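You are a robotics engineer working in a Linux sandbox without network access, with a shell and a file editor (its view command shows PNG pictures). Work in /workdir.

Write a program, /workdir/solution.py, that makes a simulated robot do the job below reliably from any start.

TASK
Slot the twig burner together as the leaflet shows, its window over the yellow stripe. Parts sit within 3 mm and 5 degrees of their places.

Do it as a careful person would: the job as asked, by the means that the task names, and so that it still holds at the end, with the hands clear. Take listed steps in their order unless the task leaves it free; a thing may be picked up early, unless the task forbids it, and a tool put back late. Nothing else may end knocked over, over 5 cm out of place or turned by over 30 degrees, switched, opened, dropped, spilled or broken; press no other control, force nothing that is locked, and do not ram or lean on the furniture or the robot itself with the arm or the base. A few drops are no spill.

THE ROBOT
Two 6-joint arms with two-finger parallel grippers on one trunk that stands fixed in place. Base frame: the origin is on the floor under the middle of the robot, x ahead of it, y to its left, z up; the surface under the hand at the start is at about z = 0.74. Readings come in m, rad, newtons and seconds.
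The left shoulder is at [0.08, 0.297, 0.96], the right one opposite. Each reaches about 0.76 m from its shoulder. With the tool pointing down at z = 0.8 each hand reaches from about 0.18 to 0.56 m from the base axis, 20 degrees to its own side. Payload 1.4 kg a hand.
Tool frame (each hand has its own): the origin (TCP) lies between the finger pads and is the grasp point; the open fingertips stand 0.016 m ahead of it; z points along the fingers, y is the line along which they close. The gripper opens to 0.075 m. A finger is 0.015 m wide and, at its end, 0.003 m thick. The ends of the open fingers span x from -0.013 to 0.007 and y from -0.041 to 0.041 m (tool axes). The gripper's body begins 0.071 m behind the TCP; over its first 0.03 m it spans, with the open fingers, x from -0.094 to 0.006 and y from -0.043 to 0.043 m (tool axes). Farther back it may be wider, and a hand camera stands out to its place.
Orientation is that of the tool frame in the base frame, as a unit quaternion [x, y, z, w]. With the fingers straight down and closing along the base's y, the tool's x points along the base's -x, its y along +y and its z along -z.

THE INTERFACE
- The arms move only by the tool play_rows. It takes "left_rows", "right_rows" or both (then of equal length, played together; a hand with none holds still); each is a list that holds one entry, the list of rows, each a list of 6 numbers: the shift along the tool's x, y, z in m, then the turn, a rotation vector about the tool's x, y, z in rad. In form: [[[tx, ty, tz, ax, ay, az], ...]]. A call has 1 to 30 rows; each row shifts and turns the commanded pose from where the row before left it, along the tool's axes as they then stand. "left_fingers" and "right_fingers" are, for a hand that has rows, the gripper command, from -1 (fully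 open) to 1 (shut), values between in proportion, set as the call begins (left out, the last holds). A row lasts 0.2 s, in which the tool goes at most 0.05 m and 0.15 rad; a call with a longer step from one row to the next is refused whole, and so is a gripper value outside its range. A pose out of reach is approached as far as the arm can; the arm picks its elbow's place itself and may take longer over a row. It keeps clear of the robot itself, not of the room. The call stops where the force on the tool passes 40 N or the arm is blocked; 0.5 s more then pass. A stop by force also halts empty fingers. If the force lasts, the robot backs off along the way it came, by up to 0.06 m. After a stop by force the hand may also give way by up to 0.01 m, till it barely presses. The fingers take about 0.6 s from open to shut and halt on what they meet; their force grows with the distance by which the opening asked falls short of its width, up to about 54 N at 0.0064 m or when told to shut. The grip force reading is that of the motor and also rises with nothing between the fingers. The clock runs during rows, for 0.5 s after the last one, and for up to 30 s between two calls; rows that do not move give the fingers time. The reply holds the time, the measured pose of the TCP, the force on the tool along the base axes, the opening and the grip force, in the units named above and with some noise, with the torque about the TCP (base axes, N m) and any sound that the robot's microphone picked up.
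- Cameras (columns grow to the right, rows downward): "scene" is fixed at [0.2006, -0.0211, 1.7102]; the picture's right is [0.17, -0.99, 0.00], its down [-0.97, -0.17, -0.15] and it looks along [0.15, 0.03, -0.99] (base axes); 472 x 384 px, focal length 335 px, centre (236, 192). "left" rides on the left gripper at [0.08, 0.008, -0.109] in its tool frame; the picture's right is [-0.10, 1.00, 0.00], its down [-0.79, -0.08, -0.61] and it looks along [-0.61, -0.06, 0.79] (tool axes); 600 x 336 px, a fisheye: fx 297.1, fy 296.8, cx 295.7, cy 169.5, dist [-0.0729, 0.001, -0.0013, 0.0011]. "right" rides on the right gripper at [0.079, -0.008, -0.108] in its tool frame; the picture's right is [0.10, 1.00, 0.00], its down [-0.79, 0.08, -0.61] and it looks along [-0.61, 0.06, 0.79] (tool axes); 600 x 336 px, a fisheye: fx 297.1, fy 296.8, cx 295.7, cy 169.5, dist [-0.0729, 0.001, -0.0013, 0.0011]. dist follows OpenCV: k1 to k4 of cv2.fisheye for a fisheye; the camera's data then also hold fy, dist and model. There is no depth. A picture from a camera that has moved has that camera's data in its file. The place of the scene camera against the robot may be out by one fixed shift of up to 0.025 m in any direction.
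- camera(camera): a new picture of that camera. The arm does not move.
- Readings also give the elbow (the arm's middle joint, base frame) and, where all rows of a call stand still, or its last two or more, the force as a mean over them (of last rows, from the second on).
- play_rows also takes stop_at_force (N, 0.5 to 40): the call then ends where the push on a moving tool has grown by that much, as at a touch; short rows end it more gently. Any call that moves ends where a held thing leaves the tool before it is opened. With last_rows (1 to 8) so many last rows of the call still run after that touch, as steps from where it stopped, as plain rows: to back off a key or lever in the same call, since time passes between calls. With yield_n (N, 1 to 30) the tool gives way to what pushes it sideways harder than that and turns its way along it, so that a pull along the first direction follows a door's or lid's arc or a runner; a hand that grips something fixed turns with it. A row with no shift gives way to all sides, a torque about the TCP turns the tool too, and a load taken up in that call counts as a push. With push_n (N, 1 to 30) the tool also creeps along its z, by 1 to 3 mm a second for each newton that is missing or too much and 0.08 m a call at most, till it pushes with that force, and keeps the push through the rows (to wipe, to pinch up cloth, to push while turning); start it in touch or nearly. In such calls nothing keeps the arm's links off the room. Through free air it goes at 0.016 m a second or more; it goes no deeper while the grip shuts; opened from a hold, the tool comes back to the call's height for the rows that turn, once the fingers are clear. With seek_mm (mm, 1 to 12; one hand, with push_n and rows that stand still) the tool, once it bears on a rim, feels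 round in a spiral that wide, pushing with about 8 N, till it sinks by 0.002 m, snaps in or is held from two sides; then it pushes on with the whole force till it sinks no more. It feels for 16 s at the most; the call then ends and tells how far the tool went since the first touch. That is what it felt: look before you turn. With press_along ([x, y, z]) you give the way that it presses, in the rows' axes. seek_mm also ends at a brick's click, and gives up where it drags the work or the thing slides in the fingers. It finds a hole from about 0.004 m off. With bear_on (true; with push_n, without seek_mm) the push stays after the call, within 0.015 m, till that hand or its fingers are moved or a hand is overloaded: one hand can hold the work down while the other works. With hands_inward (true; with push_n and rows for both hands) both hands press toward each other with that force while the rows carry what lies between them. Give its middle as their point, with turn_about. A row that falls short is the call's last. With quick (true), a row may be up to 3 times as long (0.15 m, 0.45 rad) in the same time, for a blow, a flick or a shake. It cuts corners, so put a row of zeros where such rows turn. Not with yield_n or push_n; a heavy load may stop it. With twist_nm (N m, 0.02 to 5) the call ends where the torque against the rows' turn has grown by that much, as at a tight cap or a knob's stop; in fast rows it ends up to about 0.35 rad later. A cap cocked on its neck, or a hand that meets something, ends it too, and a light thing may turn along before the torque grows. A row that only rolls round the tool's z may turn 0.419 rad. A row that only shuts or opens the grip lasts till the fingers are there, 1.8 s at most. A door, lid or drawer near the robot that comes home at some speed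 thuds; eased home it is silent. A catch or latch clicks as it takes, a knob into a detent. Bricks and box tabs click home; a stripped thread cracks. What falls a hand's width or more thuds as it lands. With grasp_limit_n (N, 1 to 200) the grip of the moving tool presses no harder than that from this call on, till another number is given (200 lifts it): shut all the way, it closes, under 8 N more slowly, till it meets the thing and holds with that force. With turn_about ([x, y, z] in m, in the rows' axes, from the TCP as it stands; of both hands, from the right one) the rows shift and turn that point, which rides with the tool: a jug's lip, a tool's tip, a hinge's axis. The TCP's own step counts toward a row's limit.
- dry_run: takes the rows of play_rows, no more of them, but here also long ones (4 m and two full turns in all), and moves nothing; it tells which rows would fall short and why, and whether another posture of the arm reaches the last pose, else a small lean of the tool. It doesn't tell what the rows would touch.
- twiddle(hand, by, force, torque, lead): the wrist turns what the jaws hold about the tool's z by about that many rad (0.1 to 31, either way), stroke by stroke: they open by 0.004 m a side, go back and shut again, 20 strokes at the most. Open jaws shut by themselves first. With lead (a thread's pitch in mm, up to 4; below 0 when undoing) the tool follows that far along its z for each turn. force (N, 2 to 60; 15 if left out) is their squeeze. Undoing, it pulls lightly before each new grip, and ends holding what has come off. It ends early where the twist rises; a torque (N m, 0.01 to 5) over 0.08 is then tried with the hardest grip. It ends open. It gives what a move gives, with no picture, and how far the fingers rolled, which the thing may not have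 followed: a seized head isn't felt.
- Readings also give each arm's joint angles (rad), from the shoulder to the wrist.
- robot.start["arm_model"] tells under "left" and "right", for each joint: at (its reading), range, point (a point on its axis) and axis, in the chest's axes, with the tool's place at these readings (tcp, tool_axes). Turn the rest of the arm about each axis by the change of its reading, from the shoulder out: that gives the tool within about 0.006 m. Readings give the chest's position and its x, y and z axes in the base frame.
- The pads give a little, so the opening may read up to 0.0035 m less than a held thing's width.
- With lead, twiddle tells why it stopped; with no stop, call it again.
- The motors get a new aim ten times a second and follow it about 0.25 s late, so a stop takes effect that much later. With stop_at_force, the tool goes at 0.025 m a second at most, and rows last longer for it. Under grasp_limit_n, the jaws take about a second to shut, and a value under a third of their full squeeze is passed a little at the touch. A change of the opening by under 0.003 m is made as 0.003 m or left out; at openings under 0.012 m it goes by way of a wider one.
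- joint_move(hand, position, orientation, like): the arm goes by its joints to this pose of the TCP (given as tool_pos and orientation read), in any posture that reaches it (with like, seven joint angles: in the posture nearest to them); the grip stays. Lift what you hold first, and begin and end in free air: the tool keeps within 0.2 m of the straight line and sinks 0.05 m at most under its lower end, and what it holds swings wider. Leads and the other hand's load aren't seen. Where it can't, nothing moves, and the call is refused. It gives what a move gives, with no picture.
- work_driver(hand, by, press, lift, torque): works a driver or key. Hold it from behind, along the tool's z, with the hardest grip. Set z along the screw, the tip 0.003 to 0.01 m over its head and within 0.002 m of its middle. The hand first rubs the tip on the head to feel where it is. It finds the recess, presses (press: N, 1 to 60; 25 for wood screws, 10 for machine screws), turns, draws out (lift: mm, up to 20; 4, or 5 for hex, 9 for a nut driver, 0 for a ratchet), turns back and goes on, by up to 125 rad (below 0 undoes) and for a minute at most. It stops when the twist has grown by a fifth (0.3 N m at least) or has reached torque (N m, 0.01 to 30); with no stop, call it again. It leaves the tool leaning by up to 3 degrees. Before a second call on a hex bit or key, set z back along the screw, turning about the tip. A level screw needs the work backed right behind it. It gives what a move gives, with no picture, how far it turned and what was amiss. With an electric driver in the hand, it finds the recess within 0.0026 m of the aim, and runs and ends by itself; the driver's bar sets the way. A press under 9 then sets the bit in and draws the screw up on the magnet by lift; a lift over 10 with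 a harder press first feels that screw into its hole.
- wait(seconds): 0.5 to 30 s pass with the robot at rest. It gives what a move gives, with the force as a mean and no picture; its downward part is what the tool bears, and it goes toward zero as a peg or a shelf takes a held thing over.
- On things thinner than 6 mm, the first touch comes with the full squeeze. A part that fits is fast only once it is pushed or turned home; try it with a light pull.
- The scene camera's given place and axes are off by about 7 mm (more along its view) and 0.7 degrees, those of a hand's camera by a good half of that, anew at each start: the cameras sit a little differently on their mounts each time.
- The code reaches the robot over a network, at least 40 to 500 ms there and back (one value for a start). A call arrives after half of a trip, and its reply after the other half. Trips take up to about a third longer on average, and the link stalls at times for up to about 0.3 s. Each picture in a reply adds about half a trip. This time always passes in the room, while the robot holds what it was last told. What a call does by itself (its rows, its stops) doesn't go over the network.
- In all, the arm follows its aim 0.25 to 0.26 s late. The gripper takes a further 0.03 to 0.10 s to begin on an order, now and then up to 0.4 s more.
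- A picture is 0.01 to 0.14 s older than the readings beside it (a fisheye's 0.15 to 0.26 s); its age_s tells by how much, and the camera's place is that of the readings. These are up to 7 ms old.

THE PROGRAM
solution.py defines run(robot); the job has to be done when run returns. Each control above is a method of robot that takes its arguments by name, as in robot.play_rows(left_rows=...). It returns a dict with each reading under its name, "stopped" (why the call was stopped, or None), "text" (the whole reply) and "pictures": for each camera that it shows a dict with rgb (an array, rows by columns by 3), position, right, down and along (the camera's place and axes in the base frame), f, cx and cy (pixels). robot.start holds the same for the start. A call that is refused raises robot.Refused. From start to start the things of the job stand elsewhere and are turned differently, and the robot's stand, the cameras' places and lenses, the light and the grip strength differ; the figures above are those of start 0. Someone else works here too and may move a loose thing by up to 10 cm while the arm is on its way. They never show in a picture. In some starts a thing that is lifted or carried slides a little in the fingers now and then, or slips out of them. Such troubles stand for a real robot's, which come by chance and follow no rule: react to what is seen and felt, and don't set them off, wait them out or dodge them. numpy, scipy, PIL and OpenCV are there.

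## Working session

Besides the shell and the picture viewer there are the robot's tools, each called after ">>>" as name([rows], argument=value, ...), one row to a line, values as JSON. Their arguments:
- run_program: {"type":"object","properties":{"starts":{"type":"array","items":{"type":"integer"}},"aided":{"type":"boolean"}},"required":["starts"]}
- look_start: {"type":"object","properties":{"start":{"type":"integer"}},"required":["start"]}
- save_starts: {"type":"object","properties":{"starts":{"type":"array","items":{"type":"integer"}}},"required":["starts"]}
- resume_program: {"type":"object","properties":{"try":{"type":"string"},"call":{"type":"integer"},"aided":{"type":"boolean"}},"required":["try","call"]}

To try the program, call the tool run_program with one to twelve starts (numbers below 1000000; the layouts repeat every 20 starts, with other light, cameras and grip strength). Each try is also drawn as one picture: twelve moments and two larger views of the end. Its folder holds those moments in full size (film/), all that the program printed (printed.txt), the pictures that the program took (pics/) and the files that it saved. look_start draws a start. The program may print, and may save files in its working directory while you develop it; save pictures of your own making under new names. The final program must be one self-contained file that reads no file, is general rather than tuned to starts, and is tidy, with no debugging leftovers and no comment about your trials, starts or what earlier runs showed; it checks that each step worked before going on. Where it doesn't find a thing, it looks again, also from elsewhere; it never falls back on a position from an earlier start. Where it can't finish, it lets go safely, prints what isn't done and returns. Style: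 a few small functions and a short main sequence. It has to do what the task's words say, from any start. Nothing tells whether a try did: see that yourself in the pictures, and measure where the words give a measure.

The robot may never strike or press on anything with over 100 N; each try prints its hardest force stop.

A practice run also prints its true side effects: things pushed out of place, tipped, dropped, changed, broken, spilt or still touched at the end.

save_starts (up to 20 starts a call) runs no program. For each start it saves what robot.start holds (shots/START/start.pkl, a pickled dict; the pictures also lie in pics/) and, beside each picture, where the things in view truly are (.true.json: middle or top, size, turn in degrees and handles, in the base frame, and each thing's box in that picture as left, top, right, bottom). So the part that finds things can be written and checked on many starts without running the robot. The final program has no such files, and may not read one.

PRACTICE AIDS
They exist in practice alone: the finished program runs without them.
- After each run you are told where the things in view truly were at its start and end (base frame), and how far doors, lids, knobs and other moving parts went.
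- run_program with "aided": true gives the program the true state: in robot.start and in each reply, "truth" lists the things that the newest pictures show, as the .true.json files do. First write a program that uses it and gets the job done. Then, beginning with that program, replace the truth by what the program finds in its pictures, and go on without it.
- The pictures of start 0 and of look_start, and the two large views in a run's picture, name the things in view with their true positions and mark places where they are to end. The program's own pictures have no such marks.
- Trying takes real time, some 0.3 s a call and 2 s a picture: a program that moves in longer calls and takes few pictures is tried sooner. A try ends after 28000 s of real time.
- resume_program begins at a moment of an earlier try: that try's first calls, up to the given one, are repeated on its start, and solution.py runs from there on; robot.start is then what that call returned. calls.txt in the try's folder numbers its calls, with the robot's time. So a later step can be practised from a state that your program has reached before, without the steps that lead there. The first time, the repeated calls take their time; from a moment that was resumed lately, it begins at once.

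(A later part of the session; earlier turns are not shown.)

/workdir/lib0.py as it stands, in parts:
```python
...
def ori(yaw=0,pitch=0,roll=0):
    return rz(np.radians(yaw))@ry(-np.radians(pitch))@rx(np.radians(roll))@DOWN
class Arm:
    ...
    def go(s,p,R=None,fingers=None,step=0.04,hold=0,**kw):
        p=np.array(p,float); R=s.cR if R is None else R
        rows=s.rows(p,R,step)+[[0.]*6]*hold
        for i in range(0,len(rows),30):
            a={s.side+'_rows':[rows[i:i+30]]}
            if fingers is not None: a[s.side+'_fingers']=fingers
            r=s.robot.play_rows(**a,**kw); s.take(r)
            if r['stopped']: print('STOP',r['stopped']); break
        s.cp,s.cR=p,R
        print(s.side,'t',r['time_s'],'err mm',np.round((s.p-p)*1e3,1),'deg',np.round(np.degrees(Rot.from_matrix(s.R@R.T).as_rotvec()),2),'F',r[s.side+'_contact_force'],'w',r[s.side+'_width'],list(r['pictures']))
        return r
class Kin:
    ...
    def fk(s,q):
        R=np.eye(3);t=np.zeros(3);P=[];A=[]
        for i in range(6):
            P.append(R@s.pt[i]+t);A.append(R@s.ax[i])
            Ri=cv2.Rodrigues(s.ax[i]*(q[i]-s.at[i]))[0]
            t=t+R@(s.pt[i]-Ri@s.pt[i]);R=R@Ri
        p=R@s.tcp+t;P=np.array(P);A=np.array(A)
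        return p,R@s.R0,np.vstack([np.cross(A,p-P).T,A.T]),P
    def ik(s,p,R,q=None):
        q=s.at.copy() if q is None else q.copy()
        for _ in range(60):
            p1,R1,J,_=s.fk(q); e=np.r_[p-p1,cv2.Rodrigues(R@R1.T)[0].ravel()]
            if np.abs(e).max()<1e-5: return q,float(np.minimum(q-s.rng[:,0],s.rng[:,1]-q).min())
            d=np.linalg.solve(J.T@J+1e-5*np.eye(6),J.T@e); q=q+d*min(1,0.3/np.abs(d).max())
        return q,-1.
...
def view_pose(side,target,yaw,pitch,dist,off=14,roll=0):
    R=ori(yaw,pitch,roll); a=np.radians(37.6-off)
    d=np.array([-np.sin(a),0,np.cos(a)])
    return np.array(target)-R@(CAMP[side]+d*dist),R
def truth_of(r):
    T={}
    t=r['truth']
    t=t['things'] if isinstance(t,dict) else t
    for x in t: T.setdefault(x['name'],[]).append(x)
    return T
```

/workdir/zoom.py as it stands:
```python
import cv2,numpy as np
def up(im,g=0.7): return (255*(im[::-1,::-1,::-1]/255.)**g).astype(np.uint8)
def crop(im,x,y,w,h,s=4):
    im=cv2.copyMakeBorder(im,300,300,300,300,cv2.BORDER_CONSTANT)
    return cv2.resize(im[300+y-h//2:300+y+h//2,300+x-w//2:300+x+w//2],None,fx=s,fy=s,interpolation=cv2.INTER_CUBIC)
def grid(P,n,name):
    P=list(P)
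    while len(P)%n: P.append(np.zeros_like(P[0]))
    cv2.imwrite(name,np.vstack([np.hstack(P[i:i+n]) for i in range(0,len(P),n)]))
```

```bash
cd /workdir; mkdir -p src; cat > src/00_head.py <<'EOF'
import cv2
import numpy as np
from scipy.ndimage import gaussian_filter1d, map_coordinates
from scipy.spatial import ConvexHull
from scipy.spatial.transform import Rotation

MM, DEG = 1e-3, np.pi / 180
X, Y, Z = np.eye(3)


# ---------------------------------------------------------------- poses

def pose(shift=(0, 0, 0), turn=(0, 0, 0)):
    """A 4 x 4 pose from a shift and a rotation vector or matrix."""
    turn = np.asarray(turn, float)
    result = np.eye(4)
    result[:3, :3] = turn if turn.ndim == 2 else cv2.Rodrigues(turn)[0]
    result[:3, 3] = shift
    return result


def inverse(a):
    return pose(-a[:3, :3].T @ a[:3, 3], a[:3, :3].T)


def carry(a, points):
    return points @ a[:3, :3].T + a[:3, 3]


def step_of(a):
    """The shift and the rotation vector of a pose, as six numbers."""
    return np.r_[a[:3, 3], Rotation.from_matrix(a[:3, :3]).as_rotvec()]


def stepped(a, step):
    return a @ pose(step[:3], step[3:])


def adjoint(a):
    """Takes a small step in the frame `a` to the same motion in the frame that `a` is given in."""
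    turn = a[:3, :3]
    return np.block([[turn, np.cross(a[:3, 3], turn.T).T], [np.zeros((3, 3)), turn]])


def unit(v):
    return v / (np.linalg.norm(v, axis=-1, keepdims=True) + 1e-12)

EOF
cat > src/10_shape.py <<'EOF'

# ---------------------------------------------------------------- shapes (mm)

def rectangle(u0, u1, v0, v1):
    return [(u0, v0), (u1, v0), (u1, v1), (u0, v1)]


def mirrored(half):
    """A symmetric outline from its right half, given from the bottom up."""
    return list(half) + [(-u, v) for u, v in half[::-1]]


def prism(outline, low, high, axes='xyz', holes=()):
    """The faces of an outline with holes that is drawn out along the last of the axes."""
    basis = np.array([np.eye(3)['xyz'.index(a)] for a in axes])
    loops = [np.array(outline, float)] + [np.array(hole[::-1], float) for hole in holes]
    below, above = ([np.c_[loop, np.full(len(loop), w)] @ basis for loop in loops] for w in (low, high))
    faces = [above, [loop[::-1] for loop in below]]
    for a, b in zip(below, above):
        faces += [[np.array([a[i - 1], a[i], b[i], b[i - 1]])] for i in range(len(a))]
    return faces if np.linalg.det(basis) > 0 else [[loop[::-1] for loop in face] for face in faces]


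def block(x0, x1, y0, y1, z0, z1):
    return prism(rectangle(x0, x1, y0, y1), z0, z1)


def hull(points):
    points = np.array(points, float)
    mesh = ConvexHull(points)
    corners = points[mesh.simplices]
    outward = np.sum(np.cross(corners[:, 1] - corners[:, 0], corners[:, 2] - corners[:, 0]) * mesh.equations[:, :3], 1)
    return [[c if o > 0 else c[::-1]] for c, o in zip(corners, outward)]


class Shape:
    """Flat faces, which hide what lies behind them, and short pieces of their edges, which are looked for."""

    def __init__(self, faces, plain=(), piece=7):
        loops = [(i, loop * MM) for i, face in enumerate(list(faces) + list(plain)) for loop in face]
        self.a = np.vstack([loop for _, loop in loops])
        self.b = np.vstack([np.roll(loop, -1, 0) for _, loop in loops])
        self.face = np.concatenate([np.full(len(loop), i) for i, loop in loops])
        self.first = np.flatnonzero(np.diff(self.face, prepend=-1))
        self.normal = unit(np.add.reduceat(np.cross(self.a, self.b), self.first))
        self.middle = (self.a.min(0) + self.a.max(0)) / 2
        self.radius = np.linalg.norm(self.a - self.middle, axis=1).max()
        gap = np.abs(self.a[:, None] - self.b).sum(2) + np.abs(self.b[:, None] - self.a).sum(2)
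        self.beside = np.where(gap.min(1) < 1e-7, self.face[gap.argmin(1)], -1)
        length = np.linalg.norm(self.b - self.a, axis=1) / MM
        flat = (np.sum(self.normal[self.face] * self.normal[self.beside], 1) > 0.97) & (self.beside >= 0)
        wanted = (self.face < len(faces)) & (self.face > self.beside) & (length > 2) & ~flat
        count = np.where(wanted, np.ceil(length / piece), 0).astype(int)
        self.edge = np.repeat(np.arange(len(count)), count)
        self.share = np.concatenate([(np.arange(n) + 0.5) / max(n, 1) for n in count])
        along = (self.b - self.a)[self.edge]
        self.point = self.a[self.edge] + along * self.share[:, None]
        self.reach = along / count[self.edge, None] / 2

    def hides(self, eye, points):
        """Which of the points lie behind this shape, seen from the eye (all in its own frame)."""
        hidden = np.zeros(len(points), bool)
        rays = points - eye
        near = np.linalg.norm(np.cross(unit(rays), self.middle - eye), axis=1) < self.radius
        height = np.sum((eye - self.a[self.first]) * self.normal, 1)
        front = height > 0
        if not near.any() or not front.any():
            return hidden
        rays, use = rays[near], front[self.face]
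        depth = -height[front] / np.minimum(rays @ self.normal[front].T, -1e-12)
        ahead = depth < 1 - 0.4 * MM / np.linalg.norm(rays, axis=1, keepdims=True)
        a, b = self.a[use] - eye, self.b[use] - eye
        across = np.cross(rays, (0.31, 0.52, 0.79))
        above_a, above_b = across @ a.T > 0, across @ b.T > 0
        crossing = (above_a != above_b) & ((rays @ np.cross(a, b).T > 0) == above_a)
        starts = np.flatnonzero(np.diff(self.face[use], prepend=-1))
        hidden[near] = (np.logical_xor.reduceat(crossing, starts, axis=1) & ahead).any(1)
        return hidden

EOF
cat > src/20_picture.py <<'EOF'

# ---------------------------------------------------------------- pictures

class Picture:
    """A picture with its lens."""

    def __init__(self, data):
        self.data = data
        axes = Rotation.from_matrix(np.array([data['right'], data['down'], data['along']]).T).as_matrix()
        self.given = pose(data['position'], axes)
        self.rgb = np.asarray(data['rgb'], np.float32)
        self.height, self.width = self.rgb.shape[:2]
        red, green, blue = np.moveaxis(np.log(self.rgb + 12), 2, 0)
        tint = cv2.GaussianBlur(np.dstack([red - blue, red + blue - 2 * green]), (0, 0), 0.7)
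        self.tones = np.dstack([(red + green + blue) / 3, tint[..., 0] * 0.7, tint[..., 1] * 0.3])

    def project(self, points):
        """Pixels of points that are given in the camera's frame."""
        d, flat = self.data, points[..., :2]
        if 'dist' not in d:
            return flat / np.maximum(points[..., 2:], 1e-3) * d['f'] + (d['cx'], d['cy'])
        radius = np.linalg.norm(flat, axis=-1, keepdims=True) + 1e-12
        angle = np.arctan2(radius, points[..., 2:])
        bent = angle * np.polyval(np.r_[d['dist'][::-1], 1], np.minimum(angle, 1.5) ** 2)
        return flat / radius * bent * (d['f'], d['fy']) + (d['cx'], d['cy'])

    def shows(self, pixels, border=3):
        u, v = pixels[..., 0], pixels[..., 1]
        inside = (u > border) & (v > border) & (u < self.width - 1 - border) & (v < self.height - 1 - border)
        if 'dist' in self.data:
            inside &= np.hypot(u - self.data['cx'], v - self.data['cy']) < 296 - border
        return inside

    def read(self, image, pixels):
        flat = pixels.reshape(len(pixels), -1, 2).astype(np.float32)
        values = cv2.remap(image, flat, None, cv2.INTER_LINEAR, borderMode=cv2.BORDER_REPLICATE)
        return values.reshape(pixels.shape[:-1] + image.shape[2:])


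class Edges:
    """The edge pieces of a shape that a picture should show, and the steps of tone found across each."""

    def __init__(self, picture, shape, place, others):
        """`place` is the shape's pose in the camera's frame; `others` lists shapes with such poses."""
        eye = inverse(place)[:3, 3]
        sight = unit(eye - shape.point)
        faces = np.c_[shape.face[shape.edge], shape.beside[shape.edge]]
        facing = np.where(faces >= 0, np.sum(shape.normal[faces] * sight[:, None], 2), -1)
        points = carry(place, shape.point)
        pixel = picture.project(points)
        along = picture.project(carry(place, shape.point + shape.reach)) - pixel
        keep = np.flatnonzero((facing.max(1) > 0.02) & picture.shows(pixel) & (np.linalg.norm(along, axis=1) > 1))
        for other, other_place in others:
            back = inverse(other_place)
            keep = keep[~other.hides(back[:3, 3], carry(back, points[keep]))]
        self.picture, self.index, self.pixel, self.along = picture, keep, pixel[keep], along[keep]
        self.across = unit(self.along) @ np.array([[0, 1], [-1, 0]])
        moved = [picture.project(points[keep] + 1e-5 * axis) for axis in place[:3, :3].T]
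        slope = np.stack([np.sum((m - self.pixel) * self.across, 1) / 1e-5 for m in moved], 1)
        self.slope = np.c_[slope, np.cross(shape.point[keep], slope)]

    def search(self, span, most=6):
        """Finds the strongest steps within `span` pixels of each piece."""
        offsets = np.arange(-np.ceil(span) - 3, np.ceil(span) + 3.1, 0.5)
        grid = (self.pixel[:, None, None] + offsets[:, None, None] * self.across[:, None, None]
                + np.linspace(-0.8, 0.8, 5)[:, None] * self.along[:, None, None])
        profile = self.picture.read(self.picture.tones, grid).mean(2)
        change = 2 * gaussian_filter1d(profile, 1.2, axis=1, order=1)
        size = np.linalg.norm(change, axis=2) * self.picture.shows(grid[:, :, 2], 1)
        before, here, after = size[:, :-2], size[:, 1:-1], size[:, 2:]
        peaks = np.where((here > before) & (here >= after) & (before > 0) & (after > 0), here, 0)
        spot = offsets[1:-1] + 0.25 * (before - after) / np.minimum(before - 2 * here + after, -1e-9)
        order = np.argsort(-peaks, axis=1)[:, :most]
        self.size = np.take_along_axis(peaks, order, 1)
        self.offset = np.where(self.size > 0, np.take_along_axis(spot, order, 1), 1e3)
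        self.worth = self.size ** 3 / (self.size ** 3 + 0.02 ** 3)
        self.worth *= np.sqrt(self.size / (self.size.max(1, keepdims=True) + 1e-9))

    def weights(self, steps, blur):
        miss = self.offset - (steps @ self.slope.T)[..., None]
        return miss, self.worth * np.exp(-0.5 * np.minimum((miss / blur) ** 2, 50))

    def match(self, spread, rng):
        """The step of the shape, drawn from the covariance `spread`, that best lays its edges on the picture's."""
        wide = np.sqrt(np.sum(self.slope @ spread * self.slope, 1))
        span = np.clip(3 * np.percentile(wide, 80), 3, 45)
        self.search(span, int(4 + span / 4))
        root = np.linalg.cholesky(spread + 1e-14 * np.eye(6))
        prior = np.linalg.inv(root @ root.T)
        blur = np.clip(span / 10, 0.8, 2.5)
        line = np.arange(-span - 3, span + 3, 0.5)
        table = np.log1p(4 * np.sum(self.worth[:, None] * np.exp(-0.5 * ((self.offset[:, None] - line[:, None]) / blur) ** 2), 2))
        draws = rng.normal(size=(int(300 * span), 6))
        cell = np.clip((draws @ (self.slope @ root).T - line[0]) * 2 + 0.5, 0, len(line) - 1).astype(int)
        rough = table[np.arange(len(table)), cell].sum(1) / 4 - 0.5 * np.sum(draws ** 2, 1)
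        steps = np.vstack([np.zeros(6), draws[np.argsort(-rough)[:30]] @ root.T])
        for blur in np.r_[np.geomspace(blur, 0.6, 7), 0.6, 0.6]:
            miss, near = self.weights(steps, blur)
            share = near / (near.sum(2, keepdims=True) + 0.15)
            firm = np.einsum('hn,ni,nj->hij', share.sum(2), self.slope, self.slope, optimize=True) / (2 * blur) ** 2
            pull = np.sum(share * miss, 2) @ self.slope / (2 * blur) ** 2 - steps @ prior
            steps = steps + np.linalg.solve(firm + prior, pull[..., None])[..., 0]
        miss, near = self.weights(steps, 0.6)
        score = np.log1p(4 * near.sum(2)).sum(1) / 4 - 0.5 * np.sum(steps @ prior * steps, 1)
        best = score.argmax()
        self.step, self.firm = steps[best], firm[best]
        self.share = near[best] / (near[best].sum(1, keepdims=True) + 0.15)
        self.quality = self.share.sum(1).mean()
        apart = np.sqrt(np.mean(((steps - self.step) @ self.slope.T) ** 2, 1)) > 1
        self.lead = score[best] - score[apart].max(initial=-np.inf)

EOF
cat > dev.py <<'EOF'
import pickle,sys,glob,os,time,json
def load(*names):
    for n in names: exec(compile(open(f'/workdir/src/{n}.py').read(),n,'exec'),globals())
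load('00_head','10_shape','20_picture')
from zoom import *
np.set_printoptions(linewidth=200,precision=2,suppress=True)
def pic_of(r): return Picture(list(r['pictures'].values())[0])
def draw(pic,items,s=3,box=None,g=0.7,flip=True):
    """items: list of (Edges,color)"""
    im=(255*(pic.rgb[:,:,::-1]/255.)**g).astype(np.uint8)
    im=cv2.resize(im,None,fx=s,fy=s,interpolation=cv2.INTER_CUBIC)
    for e,col in items:
        for k,(p,a) in enumerate(zip(e.pixel,e.along)):
            c=col if not hasattr(e,'share') or e.share[k].sum()>0.4 else (0,0,255)
            A=((p-0.4*a+0.5)*s-0.5)*16;B=((p+0.4*a+0.5)*s-0.5)*16
            cv2.line(im,tuple(int(v) for v in A),tuple(int(v) for v in B),c,1,cv2.LINE_AA,4)
    if box is not None:
        x,y,w,h=box; im=cv2.copyMakeBorder(im,300*s,300*s,300*s,300*s,0); x=int(x-w/2+300)*s;y=int(y-h/2+300)*s
        im=im[y:y+h*s,x:x+w*s]
    return np.ascontiguousarray(im[::-1,::-1]) if flip and 'dist' in pic.data else im
rng=np.random.default_rng(0)
def fit_one(pic,shape,place,sig=(8e-3,0.04),others=(),n=3,cov=None):
    spread=np.diag([sig[0]**2]*3+[sig[1]**2]*3)
    A=adjoint(inverse(place))
    cam=np.diag([(sig[0]*0.7)**2]*3+[(sig[1]*.5)**2]*3)
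    spread=spread*0.5+A@cam@A.T if cov is None else cov
    for k in range(n):
        e=Edges(pic,shape,place,[(shape,place)]+list(others))
        if len(e.index)<8: return place,None
        e.match(spread,rng); place=stepped(place,e.step)
        if k==0: lead=e.lead
        spread=np.linalg.inv(e.firm/60+np.linalg.inv(spread))
    e.lead=lead
    return place,e
def shape_fit(make,par,free,obs,it=4):
    """obs: list of [pic,place,others]; refines shape parameters and places"""
    for _ in range(it):
        S=make(par);D=[]
        for f in free:
            S2=make({**par,f:par[f]+0.01}); 
            D.append(((S2.a[S.edge]*(1-S.share[:,None])+S2.b[S.edge]*S.share[:,None])-S.point)/0.01)
        H=np.eye(len(free))/4**2;b=np.zeros(len(free));res=[]
        for o in obs:
            o[1],e=fit_one(o[0],S,o[1],(1e-3,0.005),o[2],2)
            if e is None: continue
            e.search(4,5); miss,near=e.weights(e.step,1.2 if _<it-2 else 0.7); sh=near/(near.sum(1,keepdims=True)+0.15)
            w=sh.sum(1); r=(sh*miss).sum(1)/(w+1e-9)
            Jp=np.stack([np.sum(d[e.index]*e.slope[:,:3],1) for d in D],1); Jc=e.slope
            Hc=np.linalg.inv(Jc.T*w@Jc+np.diag([1e4]*3+[400]*3)); X_=Jp.T*w@Jc
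            H+=Jp.T*w@Jp-X_@Hc@X_.T; b+=Jp.T@(w*r)-X_@Hc@(Jc.T@(w*r)); res.append(np.sqrt((w*r*r).sum()/w.sum()))
        d=np.linalg.solve(H,b)
        for f,x in zip(free,d): par[f]+=x
    sd=np.sqrt(np.diag(np.linalg.inv(H)))
    print(' '.join(f'{f}={par[f]:.2f}({s:.2f})' for f,s in zip(free,sd)),'rms',np.mean(res).round(2))
    return par
EOF
cat > t1.py <<'EOF'
from dev import *
def foot(p):
    h=[rectangle(-p['px'],p['px'],-p['g'],p['g'])]
    for s in (1,-1):
        h+=[rectangle(-p['lx'],p['lx'],*sorted((s*p['l0'],s*p['l1']))),rectangle(-p['sx'],p['sx'],*sorted((s*p['s0'],s*p['s1'])))]
    stripe=[[np.c_[rectangle(p['y0'],p['y1'],-p['yw'],p['yw']),np.full(4,12.05)]]]
    return Shape(prism(rectangle(-75,75,-75,75),0,12,holes=h)+stripe,block(-44,44,-44,44,0,p['fl']))
par=dict(px=41.5,g=26.5,lx=41.5,l0=29,l1=43,sx=25.5,s0=46.2,s1=49.8,y0=-71,y1=-61,yw=30,fl=5)
obs=[];out=[]
if __name__=='__main__':
  for s,c in ((0,(.375,.075)),(8,(.425,.075)),(25,(.425,.075))):
    st,steps,log=pickle.load(open(f'runs/005_start{s}/log.pkl','rb'))
    for i,r in enumerate(log):
        pic=pic_of(r); W=pose((*c,.74)); t=time.time()
        place,e=fit_one(pic,foot(par),inverse(pic.given)@W)
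        C=W@inverse(place); d=step_of(inverse(pic.given)@C)
        if i%4==0: print(s,i,d[:3]*1e3,d[3:]/DEG,len(e.index),round(e.quality,2),round(e.lead,1),round(time.time()-t,2))
        obs.append([pic,place,[]])
        if i%8==3: out.append(draw(pic,[(e,(0,255,0))],2,(*e.pixel.mean(0),300,230)))
  grid(out,3,'view/t.png')
  shape_fit(foot,par,[k for k in par if k!='fl'],obs)
  pickle.dump([o[1] for o in obs],open('footfits.pkl','wb'))
EOF
python3 t1.py
```

```text
0 0 [1.13 0.19 3.56] [0.47 1.19 0.46] 294 0.82 28.5 0.16
0 4 [-0.21  2.28  3.98] [0.75 1.35 0.45] 294 0.8 20.1 0.16
0 8 [ 1.91 -0.68  0.89] [ 1.21  0.44 -0.05] 307 0.78 16.5 0.13
0 12 [ 0.38 -0.59 -1.26] [ 1.26 -0.76 -1.72] 280 0.78 14.8 0.13
0 16 [ 1.83 -3.52 -8.92] [-0.5  -1.51  1.15] 274 0.82 25.8 0.12
0 20 [  4.07  -4.55 -11.35] [-0.07 -1.31  1.15] 307 0.82 42.9 0.13
0 24 [ 4.45 -4.94 -9.33] [ 0.33 -1.47  1.57] 276 0.81 50.2 0.13
0 28 [  6.05  -3.38 -12.06] [ 0.49 -0.81  1.51] 301 0.79 54.7 0.14
8 0 [-3.18 -4.   -9.22] [-1.52 -0.09 -0.74] 294 0.82 inf 0.17
8 4 [-2.53 -6.64 -7.92] [-2.04  0.05 -0.36] 307 0.81 inf 0.13
8 8 [-5.77 -3.55 -8.53] [-1.56  0.72 -0.57] 278 0.83 inf 0.11
8 12 [-5.86  0.7  -6.96] [-0.59  1.48  0.37] 280 0.74 inf 0.12
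8 16 [-3.26 -9.41 -5.55] [-0.76  0.77  1.05] 281 0.82 16.0 0.12
8 20 [-0.72 -8.39 -3.47] [-1.17  0.29  0.81] 309 0.79 inf 0.13
8 24 [ 0.06 -5.31 -3.45] [-1.25 -0.   -0.01] 300 0.73 inf 0.11
8 28 [ 1.61 -5.71  0.2 ] [-1.18 -0.37  0.16] 276 0.78 inf 0.1
25 0 [3.55 2.58 5.19] [1.87 2.3  2.82] 287 0.8 54.4 0.16
25 4 [1.03 5.92 0.66] [2.75 1.89 1.13] 307 0.78 60.0 0.11
25 8 [7.73 1.92 0.69] [3.34 0.89 1.72] 284 0.82 47.8 0.09
25 12 [ 5.31 -2.21 -1.84] [ 2.23 -2.9  -1.52] 282 0.78 29.2 0.11
25 16 [  1.53 -10.62 -12.27] [-2.45 -1.71  0.15] 287 0.81 13.4 0.1
25 20 [  4.03  -6.23 -12.83] [-1.21 -2.64 -0.39] 309 0.79 47.2 0.12
25 24 [  4.03  -1.9  -14.03] [ 0.02 -2.57 -0.62] 300 0.73 20.7 0.11
25 28 [  5.02   0.75 -12.4 ] [ 0.59 -2.7  -0.56] 276 0.8 37.9 0.12
px=41.48(0.03) g=26.40(0.02) lx=41.36(0.04) l0=29.52(0.02) l1=42.97(0.03) sx=25.28(0.05) s0=46.61(0.03) s1=49.69(0.03) y0=-71.36(0.04) y1=-60.53(0.04) yw=30.50(0.06) rms 0.31
```

View /workdir/view/t.png

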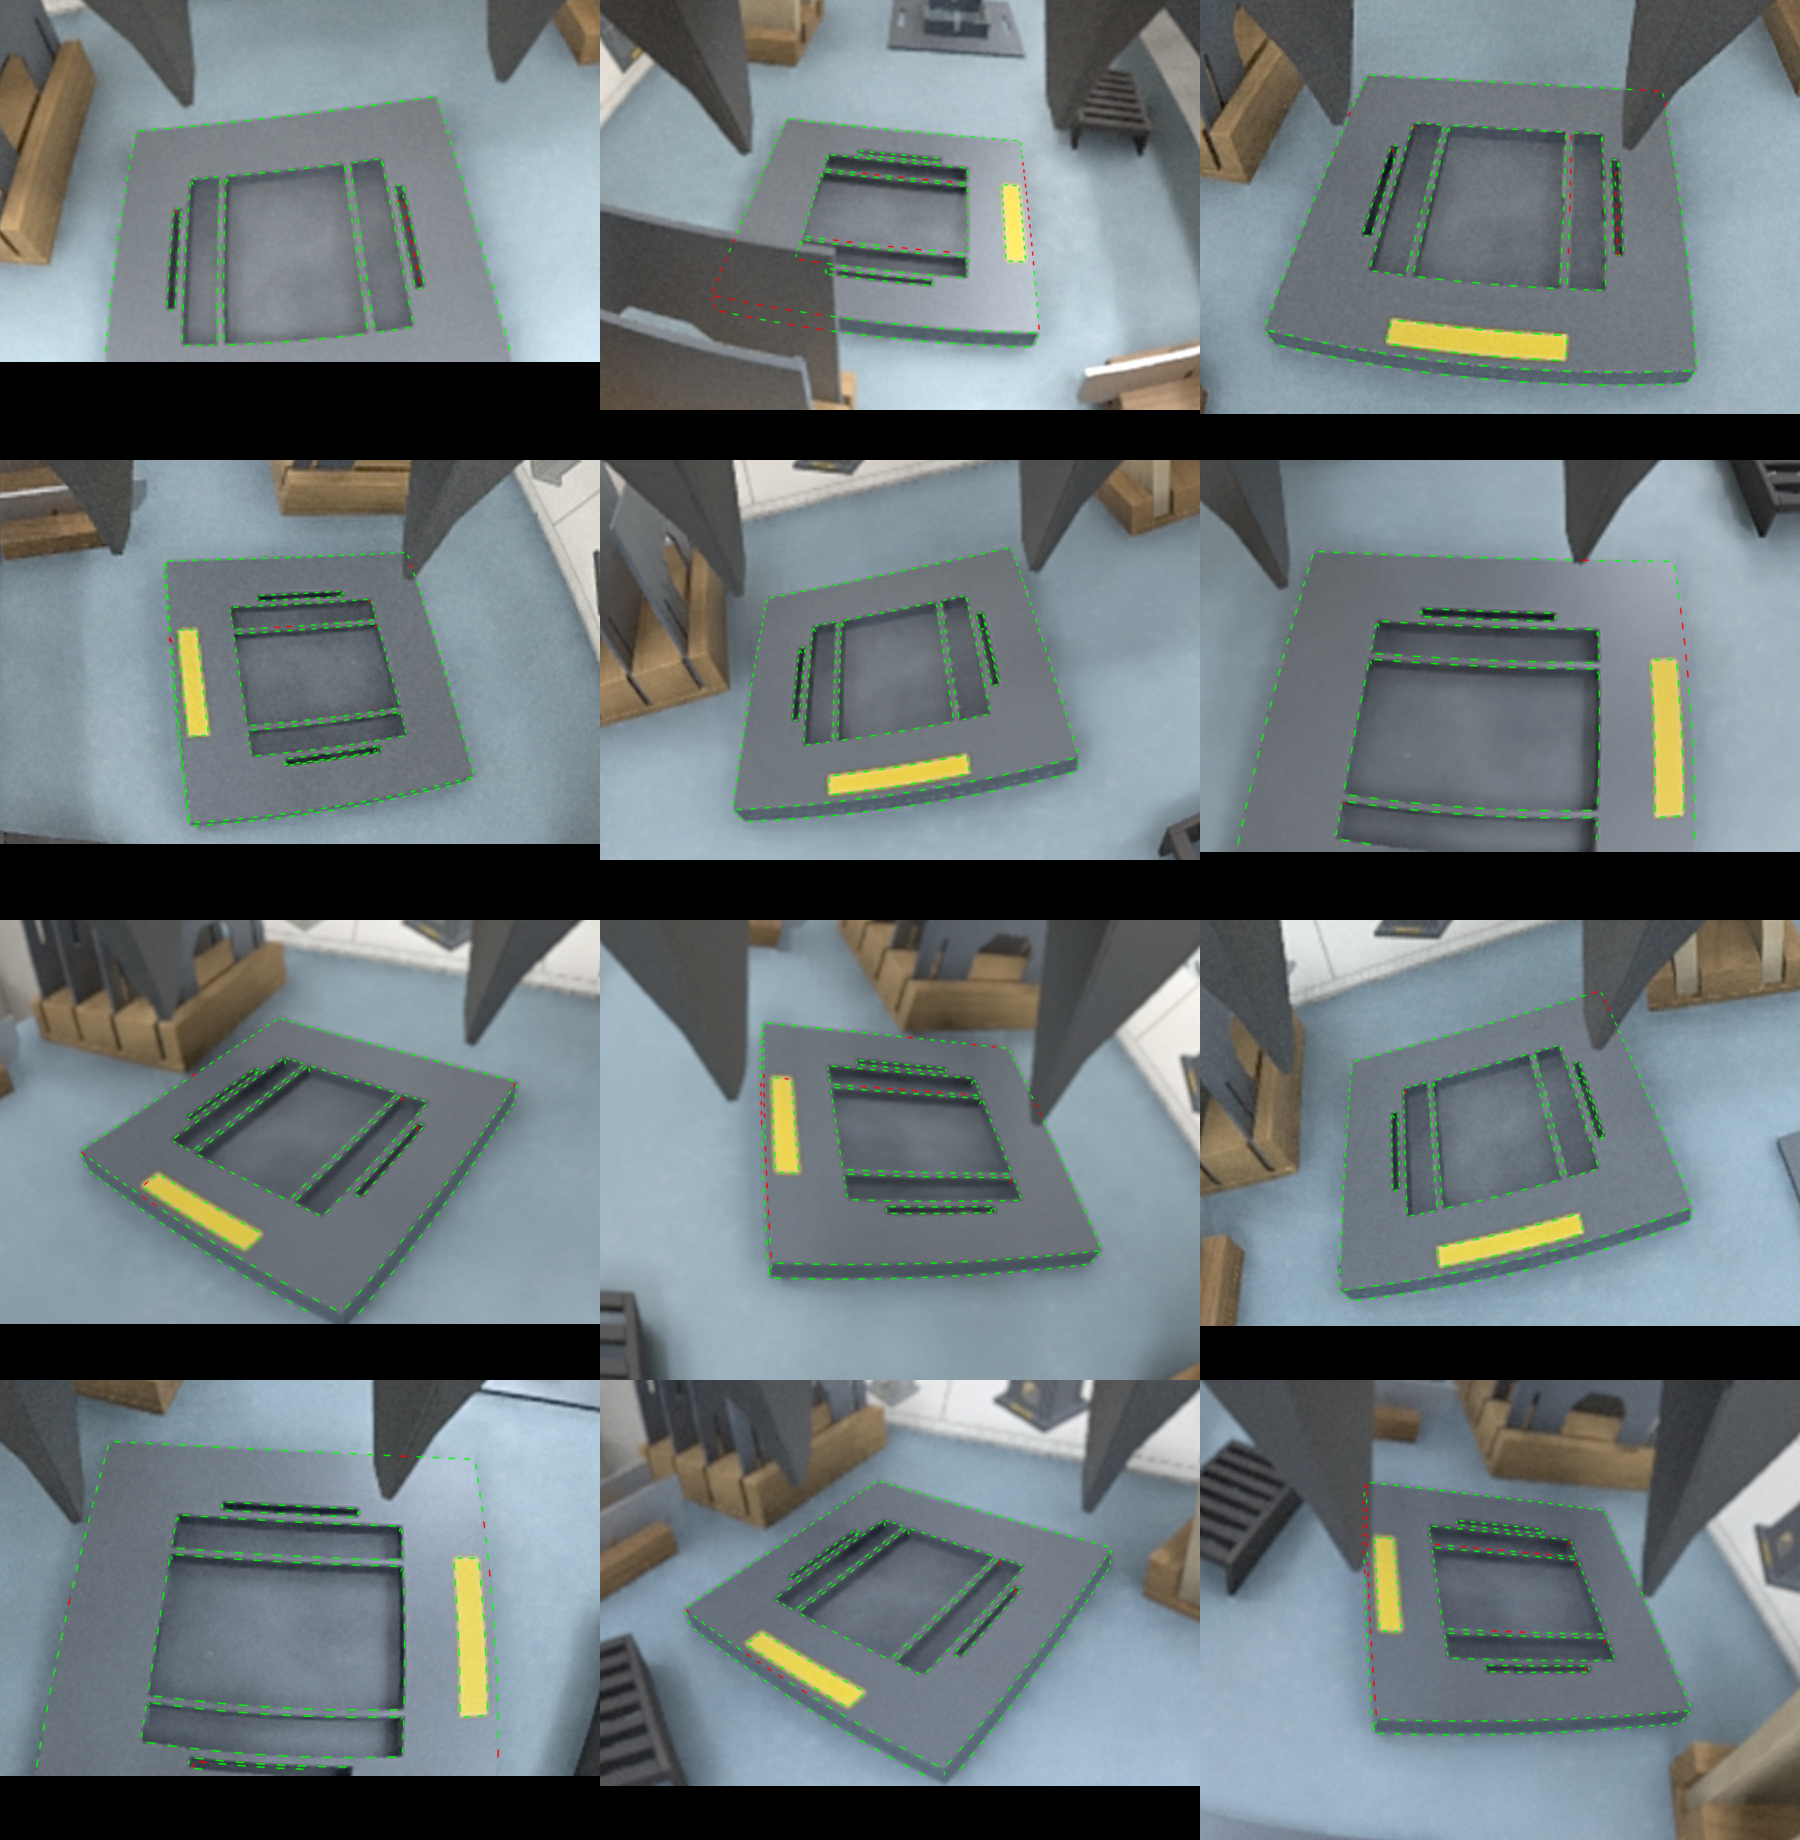

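```bash
cd /workdir; python3 - <<'EOF'
s=open('src/20_picture.py').read()
s=s.replace("""        red, green, blue = np.moveaxis(np.log(self.rgb + 12), 2, 0)
""","""        red, green, blue = np.moveaxis(255 * (self.rgb / 255) ** GAMMA, 2, 0)
""")
s=s.replace("""        size = np.linalg.norm(change, axis=2) * self.picture.shows(grid[:, :, 2], 1)
""","""        size = np.linalg.norm(change, axis=2) * self.picture.shows(grid[:, :, 2], 1)
        level = gaussian_filter1d(profile[..., 0], 3, axis=1)[:, 1:-1] + 15
""")
s=s.replace("(before > 0) & (after > 0), here, 0)","(before > 0) & (after > 0), here / level, 0)")
s=s.replace("class Picture:","GAMMA=1\nclass Picture:")
open('src/20_picture.py','w').write(s)
EOF
cat > t2.py <<'EOF'
import dev
from t1 import *
P=pickle.load(open('footfits.pkl','rb'))
logs=[r for s in (0,8,25) for r in pickle.load(open(f'runs/005_start{s}/log.pkl','rb'))[2]]
for g in (1,1.5,2.2):
    dev.GAMMA=g
    obs=[[pic_of(r),p,[]] for r,p in zip(logs,P)][::2]
    print(g);shape_fit(foot,dict(par),[k for k in par if k!='fl'],obs)
EOF
python3 t2.py
```

```text
1
px=41.56(0.04) g=26.46(0.04) lx=41.52(0.06) l0=29.40(0.04) l1=43.08(0.04) sx=25.50(0.08) s0=46.37(0.04) s1=49.88(0.04) y0=-71.16(0.06) y1=-60.64(0.06) yw=30.31(0.08) rms 0.3
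1.5
px=41.61(0.04) g=26.50(0.04) lx=41.61(0.06) l0=29.33(0.04) l1=43.14(0.04) sx=25.63(0.08) s0=46.23(0.04) s1=50.00(0.04) y0=-71.04(0.06) y1=-60.73(0.06) yw=30.19(0.08) rms 0.29
2.2
px=41.66(0.04) g=26.55(0.04) lx=41.69(0.05) l0=29.25(0.04) l1=43.22(0.04) sx=25.77(0.08) s0=46.08(0.04) s1=50.14(0.04) y0=-70.87(0.06) y1=-60.83(0.06) yw=30.04(0.08) rms 0.29
```

```bash
cd /workdir; python3 - <<'EOF'
s=open('src/20_picture.py').read()
s=s.replace("GAMMA=1\n","").replace("** GAMMA","** 2.2")
s=s.replace("level = gaussian_filter1d(profile[..., 0], 3, axis=1)[:, 1:-1] + 15","level = 2.2 * gaussian_filter1d(profile[..., 0], 3, axis=1)[:, 1:-1] + 6")
open('src/20_picture.py','w').write(s)
EOF
cat > t3.py <<'EOF'
from t1 import *
from lib0 import Kin
from scipy.optimize import least_squares
par.update(px=41.6,g=26.5,lx=41.6,l0=29.2,l1=43.2,sx=25.7,s0=46.05,s1=50.1,y0=-70.85,y1=-60.85,yw=30)
P=pickle.load(open('footfits.pkl','rb'));S=foot(par);n=0;data=[]
for s,c in ((0,(.375,.075)),(8,(.425,.075)),(25,(.425,.075))):
    st,steps,log=pickle.load(open(f'runs/005_start{s}/log.pkl','rb'))
    for side in ('left','right'):
        K=Kin(st,side); rows=[]
        for r in log:
            if side not in r['pictures']: continue
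            pic=pic_of(r); place,e=fit_one(pic,S,P[n],(1e-3,.005),n=2); n+=1
            q=np.array(r['pose'][side+'_joint angles'])[[0,1,3,4,5,6]]
            p,R,J,PP=K.fk(q); tool=pose(r['pose'][side+'_tool_pos'],Rotation.from_quat(r['pose'][side+'_orientation']).as_matrix())
            rows.append(dict(q=q,J=J,PP=PP,tool=tool,given=pic.given,cam=pose((*c,.74))@inverse(place),place=place,firm=e.firm,qc=K.ik(*r['cmd'],q)[0]))
        data.append((s,side,rows))
pickle.dump(data,open('cal.pkl','wb'))
EOF
python3 t3.py; cat > t4.py <<'EOF'
from dev import *
data=pickle.load(open('cal.pkl','rb'))
def design(r,kind):
    # camera-frame step per parameter
    C=r['given'];R=C[:3,:3];J=r['J'].copy();J[:3]+=np.cross(J[3:].T,C[:3,3]-r['tool'][:3,3]).T
    Jc=np.vstack([R.T@J[:3],R.T@J[3:]])
    cols=[Jc,np.eye(6)];sd=[[.03]*6,[.005]*3+[.01]*3]
    PP=r['PP'];ax=r['J'][3:].T
    masses=[(1,(PP[1]+PP[2])/2,1.5),(2,(PP[2]+PP[3])/2,1.0),(3,PP[4],0.5),(4,PP[5],0.4),(5,PP[5]+r['tool'][:3,2]*0.05,0.7)]
    tau=np.array([sum(m*ax[j]@np.cross(c-PP[j],[0,0,-9.81]) for k,c,m in masses if k>=j) for j in range(6)])
    if 'g' in kind: cols.append(Jc*tau);sd.append([.01]*3+[.05]*3)
    if 'b' in kind: cols.append(Jc*np.sign(r['qc']-r['q']));sd.append([.005]*6)
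    if 'q' in kind: cols.append(Jc*r['q']);sd.append([.02]*6)
    if 'w' in kind:
        cols.append(adjoint(inverse(C))@adjoint(pose(PP[0])));sd.append([.005]*3+[.01]*3)
    return np.hstack(cols),np.concatenate(sd),tau
for kind in ('','g','gb','gq','gw','gqw'):
  print('==',kind)
  for s,side,rows in data:
    H=0;b=0;I=[]
    for r in rows:
        A,sd,tau=design(r,kind); y=step_of(inverse(r['given'])@r['cam']); Ad=adjoint(inverse(r['place']))
        W=np.linalg.inv(np.linalg.inv(r['firm'])+np.diag([1e-4**2]*3+[1e-3**2]*3)); W=Ad.T@W@Ad
        H=H+A.T@W@A;b=b+A.T@W@y;I.append((A,y,Ad))
    x=np.linalg.solve(H+np.diag(1/sd**2),b)
    res=np.array([Ad@(y-A@x) for A,y,Ad in I])
    print(s,side[0],res[:,:3].std(0)*1e3,res[:,3:].std(0)/DEG,'off',x[:6]/DEG,'he',x[6:9]*1e3,x[9:12]/DEG,x[12:24]*1e3 if kind in('g','gb') else '')
EOF
python3 t4.py
```

```text
== 
0 l [1.05 0.91 0.54] [0.31 0.55 0.12] off [-0.8  -1.08  1.17  0.23  0.29 -0.07] he [-2.29  0.65  7.1 ] [ 0.62  0.01 -0.17] 
0 r [0.63 0.48 0.45] [0.13 0.16 0.13] off [-0.49  0.68 -0.07  0.32 -0.26  1.47] he [  1.54  -0.33 -12.42] [-0.32  0.17  0.16] 
8 l [0.38 0.6  1.  ] [0.49 0.26 0.22] off [-0.11  0.25 -0.05 -0.71 -0.4   0.42] he [ -3.5   -3.06 -10.  ] [-0.88  0.42  0.25] 
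8 r [0.71 0.61 0.91] [0.36 0.31 0.18] off [ 0.08  1.11 -1.01 -0.06 -0.73  0.18] he [-3.47 -6.33 -6.69] [-0.94 -0.12  0.13] 
25 l [1.26 1.34 1.16] [0.43 0.76 0.11] off [-0.97 -0.29  0.2   2.12  0.77 -0.29] he [1.11 0.56 7.61] [ 0.6  -0.44  0.74] 
25 r [0.65 0.57 0.5 ] [0.21 0.15 0.14] off [ 0.58  0.35 -0.16 -0.29  1.7   1.42] he [ -0.8   -3.55 -14.  ] [-0.51 -0.96 -0.25] 
== g
0 l [0.5  0.71 0.43] [0.2  0.18 0.13] off [-0.47  0.99 -0.82  0.71  0.7   0.4 ] he [-0.3   1.41  2.56] [ 0.34 -0.36 -0.12] [  0.    -0.84   1.79   6.38 -38.79   0.01]
0 r [0.57 0.53 0.35] [0.1  0.16 0.14] off [-0.5  -1.6   1.34  0.34 -0.3   1.48] he [ 1.79 -4.85 -6.31] [-0.3   0.12  0.1 ] [ 0.    1.7  -3.4  18.06 30.67  0.65]
8 l [0.31 0.65 0.54] [0.26 0.18 0.19] off [-0.11 -2.49  1.   -1.1  -0.4   0.6 ] he [-2.91 -4.9  -4.62] [-0.51  0.29  0.28] [ 0.    2.31 -0.29 11.44 23.56 -0.08]
8 r [0.62 0.61 0.43] [0.2  0.12 0.17] off [-0.04 -2.1   1.24 -0.76 -0.99  0.07] he [-3.22 -8.71 -0.31] [-0.5  -0.2   0.06] [ 0.    2.2  -2.1   9.05 36.71  0.6 ]
25 l [0.6  0.89 0.79] [0.43 0.33 0.16] off [-0.86  2.94 -3.5   4.77  1.01 -1.1 ] he [-1.51 -4.92  6.09] [-0.54  0.05  0.32] [  0.    -1.63  -1.1   26.19 -10.9   -1.37]
25 r [0.64 0.57 0.41] [0.16 0.22 0.14] off [ 0.53 -1.01 -0.27 -0.5   1.63  1.44] he [ -0.9   -5.17 -10.83] [-0.38 -0.93 -0.29] [ 0.    0.87  2.14  4.68 17.31 -0.57]
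== gb
0 l [0.44 0.56 0.49] [0.26 0.18 0.14] off [-0.33  0.44 -1.13  0.72  0.84  0.53] he [0.42 1.13 3.48] [ 0.34 -0.43 -0.19] [  0.    -0.18   3.2    8.31 -24.6   -0.4   -0.04  -1.12   0.26   0.11   1.68  -1.37]
0 r [0.5  0.33 0.3 ] [0.08 0.13 0.12] off [-0.4  -1.1  -1.99  0.02 -0.13  1.46] he [ 1.84 -1.88 -9.54] [-0.3   0.08  0.17] [ 0.    1.41  8.5   1.39 28.34  0.38 -1.01 -0.17  0.32 -0.7   0.52  0.74]
8 l [0.3  0.3  0.37] [0.21 0.21 0.14] off [-0.08 -2.37  1.17 -1.83 -0.36  0.61] he [-2.44 -1.96 -6.61] [-0.39  0.25  0.17] [ 0.    2.23  1.53  3.74 20.08 -0.05 -0.37 -0.3  -0.01  0.45  1.77  1.11]
8 r [0.4  0.39 0.34] [0.21 0.13 0.14] off [-0.03 -1.33  0.6  -0.89 -0.97  0.16] he [-3.12 -6.13 -3.38] [-0.49 -0.2   0.02] [ 0.    1.84 -0.21  1.34 24.74  0.02 -1.26 -0.22  0.18 -0.16 -0.03  0.9 ]
25 l [0.6  0.49 0.57] [0.34 0.28 0.11] off [-0.82  3.34 -3.97  4.04  1.09 -1.04] he [-1.   -1.15  3.18] [-0.41  0.    0.16] [  0.    -1.84   2.6   15.59 -17.57  -1.51  -1.72  -0.41   0.27   0.65   0.35   0.92]
25 r [0.55 0.43 0.39] [0.15 0.16 0.11] off [ 0.6  -0.27 -0.68 -0.66  1.76  1.61] he [ -1.62  -3.3  -13.14] [-0.39 -0.78 -0.32] [ 0.    0.17  4.17 -6.17  4.42 -0.77 -0.89  0.38  0.65 -0.09 -0.04 -0.32]
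== gq
0 l [0.59 0.57 0.54] [0.17 0.28 0.16] off [-0.05 -2.53 -2.73  1.7  -0.38  0.31] he [-1.18 -0.39  4.71] [ 0.32 -0.19  0.05] 
0 r [0.58 0.53 0.25] [0.1  0.15 0.14] off [-0.41 -0.15  2.43 -1.41  0.11  1.46] he [ 1.87 -2.22 -9.17] [-0.25  0.11  0.1 ] 
8 l [0.29 0.64 0.49] [0.26 0.18 0.17] off [-0.01 -1.    2.14 -2.24 -1.23  0.57] he [-2.83 -3.78 -6.05] [-0.52  0.3   0.24] 
8 r [0.6  0.58 0.27] [0.21 0.15 0.15] off [ 0.06 -0.52  3.5  -2.37 -1.49  0.06] he [-2.98 -5.85 -3.04] [-0.42 -0.24  0.05] 
25 l [0.48 0.74 0.7 ] [0.45 0.31 0.16] off [-0.11  2.87 -3.55  3.94 -1.22 -1.04] he [-2.03 -2.29  2.32] [-0.58  0.14  0.39] 
25 r [0.61 0.58 0.41] [0.18 0.22 0.14] off [ 0.77 -0.85  0.55 -1.22  0.58  1.48] he [ -0.76  -4.33 -12.12] [-0.44 -0.94 -0.35] 
== gw
0 l [0.44 0.49 0.33] [0.12 0.25 0.14] off [ 0.33 -0.5   0.79  0.85  0.39  1.09] he [-1.17  0.56  3.95] [ 0.28 -0.16  0.01] 
0 r [0.47 0.49 0.29] [0.1  0.1  0.13] off [ 0.03 -1.07  2.31 -0.09 -0.63  1.97] he [ 1.4  -5.59 -5.96] [-0.41  0.16  0.37] 
8 l [0.29 0.64 0.55] [0.21 0.16 0.16] off [-0.36 -1.42  0.35 -0.7  -0.43  0.48] he [-2.55 -2.92 -6.19] [-0.4   0.22  0.27] 
8 r [0.59 0.55 0.26] [0.08 0.09 0.14] off [-0.62 -0.21  0.2  -1.11 -1.04 -0.08] he [-4.27 -7.23  0.49] [-0.13  0.01  0.23] 
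25 l [0.36 0.63 0.53] [0.18 0.18 0.14] off [ 0.16 -1.21  0.42  4.35  0.82 -0.18] he [-1.67 -1.25  1.62] [-0.49  0.06  0.26] 
25 r [0.62 0.58 0.4 ] [0.13 0.18 0.14] off [ 0.43 -0.51 -0.27 -0.56  1.57  1.42] he [-1.5  -6.35 -9.48] [-0.42 -0.82 -0.2 ] 
== gqw
0 l [0.43 0.49 0.35] [0.16 0.25 0.14] off [ 0.47 -1.11 -0.56  0.45  0.04  1.03] he [-1.12 -0.77  5.48] [ 0.29 -0.17  0.01] 
0 r [0.49 0.49 0.34] [0.09 0.07 0.12] off [ 0.48 -0.66  1.45 -1.84  0.12  1.87] he [ 1.48 -4.2  -7.9 ] [-0.45  0.16  0.33] 
8 l [0.28 0.61 0.52] [0.23 0.15 0.14] off [-0.12 -0.63  0.36 -1.2  -1.97  0.43] he [-2.51 -1.32 -8.63] [-0.45  0.23  0.27] 
8 r [0.57 0.54 0.25] [0.07 0.1  0.12] off [ 0.1  -0.15 -0.23 -2.39 -1.17  0.02] he [-3.82 -5.76 -1.52] [-0.18 -0.06  0.17] 
25 l [0.35 0.61 0.5 ] [0.21 0.17 0.1 ] off [ 0.5  -0.21  0.61  3.44 -1.05 -0.25] he [-1.79  0.4  -0.88] [-0.55  0.1   0.27] 
25 r [0.6  0.58 0.4 ] [0.15 0.18 0.13] off [ 0.86 -0.44 -0.28 -1.54  0.88  1.52] he [ -1.28  -5.55 -10.78] [-0.47 -0.85 -0.26] 
```

```bash
cd /workdir; sed -i "s/^        print(s.side,'t'/        if 'reach' in r['text'] or r['stopped']: print(s.side,'t'/" lib0.py; cat lib0.py > solution.py; cat >> solution.py <<'EOF'
def run(robot):
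    L,R=Arm(robot,'left'),Arm(robot,'right')
    K={'left':Kin(robot.start,'left'),'right':Kin(robot.start,'right')}
    T=truth_of(robot.start)
    f=np.array(T['burner foot plate'][0]['centre'])
    log=[]
    def snap(A,tag):
        r=robot.camera(camera=A.side); r['pose']=last[0]; r['tag']=tag; log.append(r)
    last=[None]
    R.go([0.3,-0.35,0.96],ori(0))
    for A,B,s in ((L,R,1),(R,L,-1)):
        A.go([0.36,0.05,0.96],ori(0,30))
        for g in (-1,-0.5,0,0.5,0.8,1):
            last[0]=A.go([0.36,0.05,0.93],ori(0,25),fingers=g,hold=5); snap(A,'own')
        last[0]=A.go(f+[0.0,0,0.06],ori(-20*s,10),fingers=-0.3,hold=5); snap(A,'low')
        for yaw,pitch,d in ((90,35,0.25),(70,30,0.25),(45,35,0.27)):
            p,Rr=view_pose(B.side,f+[0,0,0.06],yaw*s,pitch,d,12)
            if K[B.side].ik(p,Rr)[1]<0.05: print('no',yaw); continue
            last[0]=B.go(p,Rr,hold=3); snap(B,'other')
        B.go([0.3,-0.35*s,0.96],ori(0))
        A.go([0.36,0.05,0.96],ori(0,30),fingers=-1)
        A.go([0.3,0.35*s,0.96],ori(0))
    pickle.dump((robot.start,log),open('log.pkl','wb'))
EOF
```

```text
(no output)
```

>>> run_program(starts=[8], aided=true)

```text
start 8: the program ran to its end; ended at 71 s after 49 calls; force stops 0; side effects: none; picture: runs/006_start8/film.png
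truly, at the start (base frame, m): side plate middle [0.474, 0.302, 0.808], turned 12.0 degrees; side plate middle [0.482, 0.266, 0.808], turned 12.0 degrees; plain plate middle [0.489, 0.231, 0.801], turned 12.0 degrees; window plate middle [0.497, 0.196, 0.801], turned 12.0 degrees; fire grate middle [0.278, -0.065, 0.752], turned 5.0 degrees; firebrick liner middle [0.544, -0.094, 0.803], turned -83.0 degrees; firebrick liner middle [0.551, -0.146, 0.803], turned -83.0 degrees; flue top middle [0.329, -0.221, 0.75], turned -23.0 degrees; lower pot bar middle [0.326, 0.312, 0.762], turned 0.0 degrees; upper pot bar middle [0.326, 0.272, 0.762], turned 0.0 degrees; bar comb middle [0.326, 0.292, 0.749], turned -90.0 degrees; blanket middle [0.469, -0.427, 0.763], its own corners [[0.333, -0.424, 0.741], [0.439, -0.472, 0.741], [0.538, -0.38, 0.745], [0.496, -0.512, 0.741]], 21% lying open; plate comb middle [0.485, 0.249, 0.756], turned -78.0 degrees; burner foot plate middle [0.425, 0.075, 0.746], turned -90.0 degrees; liner comb middle [0.547, -0.12, 0.752], turned -83.0 degrees
truly, at the end (base frame, m): side plate middle [0.474, 0.302, 0.808], turned 12.0 degrees; side plate middle [0.482, 0.266, 0.808], turned 12.0 degrees; plain plate middle [0.489, 0.231, 0.801], turned 12.0 degrees; window plate middle [0.497, 0.196, 0.801], turned 12.0 degrees; fire grate middle [0.278, -0.065, 0.752], turned 5.0 degrees; firebrick liner middle [0.544, -0.094, 0.803], turned -83.0 degrees; firebrick liner middle [0.551, -0.146, 0.803], turned -83.0 degrees; flue top middle [0.329, -0.221, 0.75], turned -23.0 degrees; lower pot bar middle [0.326, 0.312, 0.762], turned 0.0 degrees; upper pot bar middle [0.326, 0.272, 0.762], turned 0.0 degrees; bar comb middle [0.326, 0.292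, 0.749], turned -90.0 degrees; blanket middle [0.469, -0.427, 0.763], its own corners [[0.333, -0.424, 0.741], [0.439, -0.472, 0.741], [0.538, -0.38, 0.745], [0.496, -0.512, 0.741]], 21% lying open; plate comb middle [0.485, 0.249, 0.756], turned -78.0 degrees; burner foot plate middle [0.425, 0.075, 0.746], turned -90.0 degrees; liner comb middle [0.547, -0.12, 0.752], turned -83.0 degrees
right t 23.6 err mm [ -6.3 -19.    4.7] deg [-1.59  1.44 -4.56] F [-2.0, -1.6, -0.9] w 0.075 []
left t 59.0 err mm [-9.5 17.6  7. ] deg [2.47 2.16 7.66] F [2.8, -1.1, -0.2] w 0.075 []
```

```bash
cd /workdir; python3 -c "
from dev import *
st,log=pickle.load(open('runs/006_start8/log.pkl','rb'))
print([(r['tag'],r['pose']['left_width'],r['pose']['right_width']) for r in log])
ims=[up(list(r['pictures'].values())[0]['rgb'],0.55) for r in log]
grid([ims[i] for i in (0,2,4,5,6,7,8,9,15,17,18,19) if i<len(ims)],3,'view/t.png')
"
```

```text
[('own', 0.075, 0.075), ('own', 0.056, 0.075), ('own', 0.0381, 0.075), ('own', 0.019, 0.075), ('own', 0.0081, 0.075), ('own', 0.0, 0.075), ('low', 0.049, 0.075), ('other', 0.049, 0.075), ('other', 0.049, 0.075), ('other', 0.049, 0.075), ('own', 0.075, 0.075), ('own', 0.075, 0.056), ('own', 0.075, 0.0381), ('own', 0.075, 0.019), ('own', 0.075, 0.0081), ('own', 0.075, 0.0), ('low', 0.075, 0.0484), ('other', 0.075, 0.0484), ('other', 0.075, 0.0484), ('other', 0.075, 0.0484)]
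```

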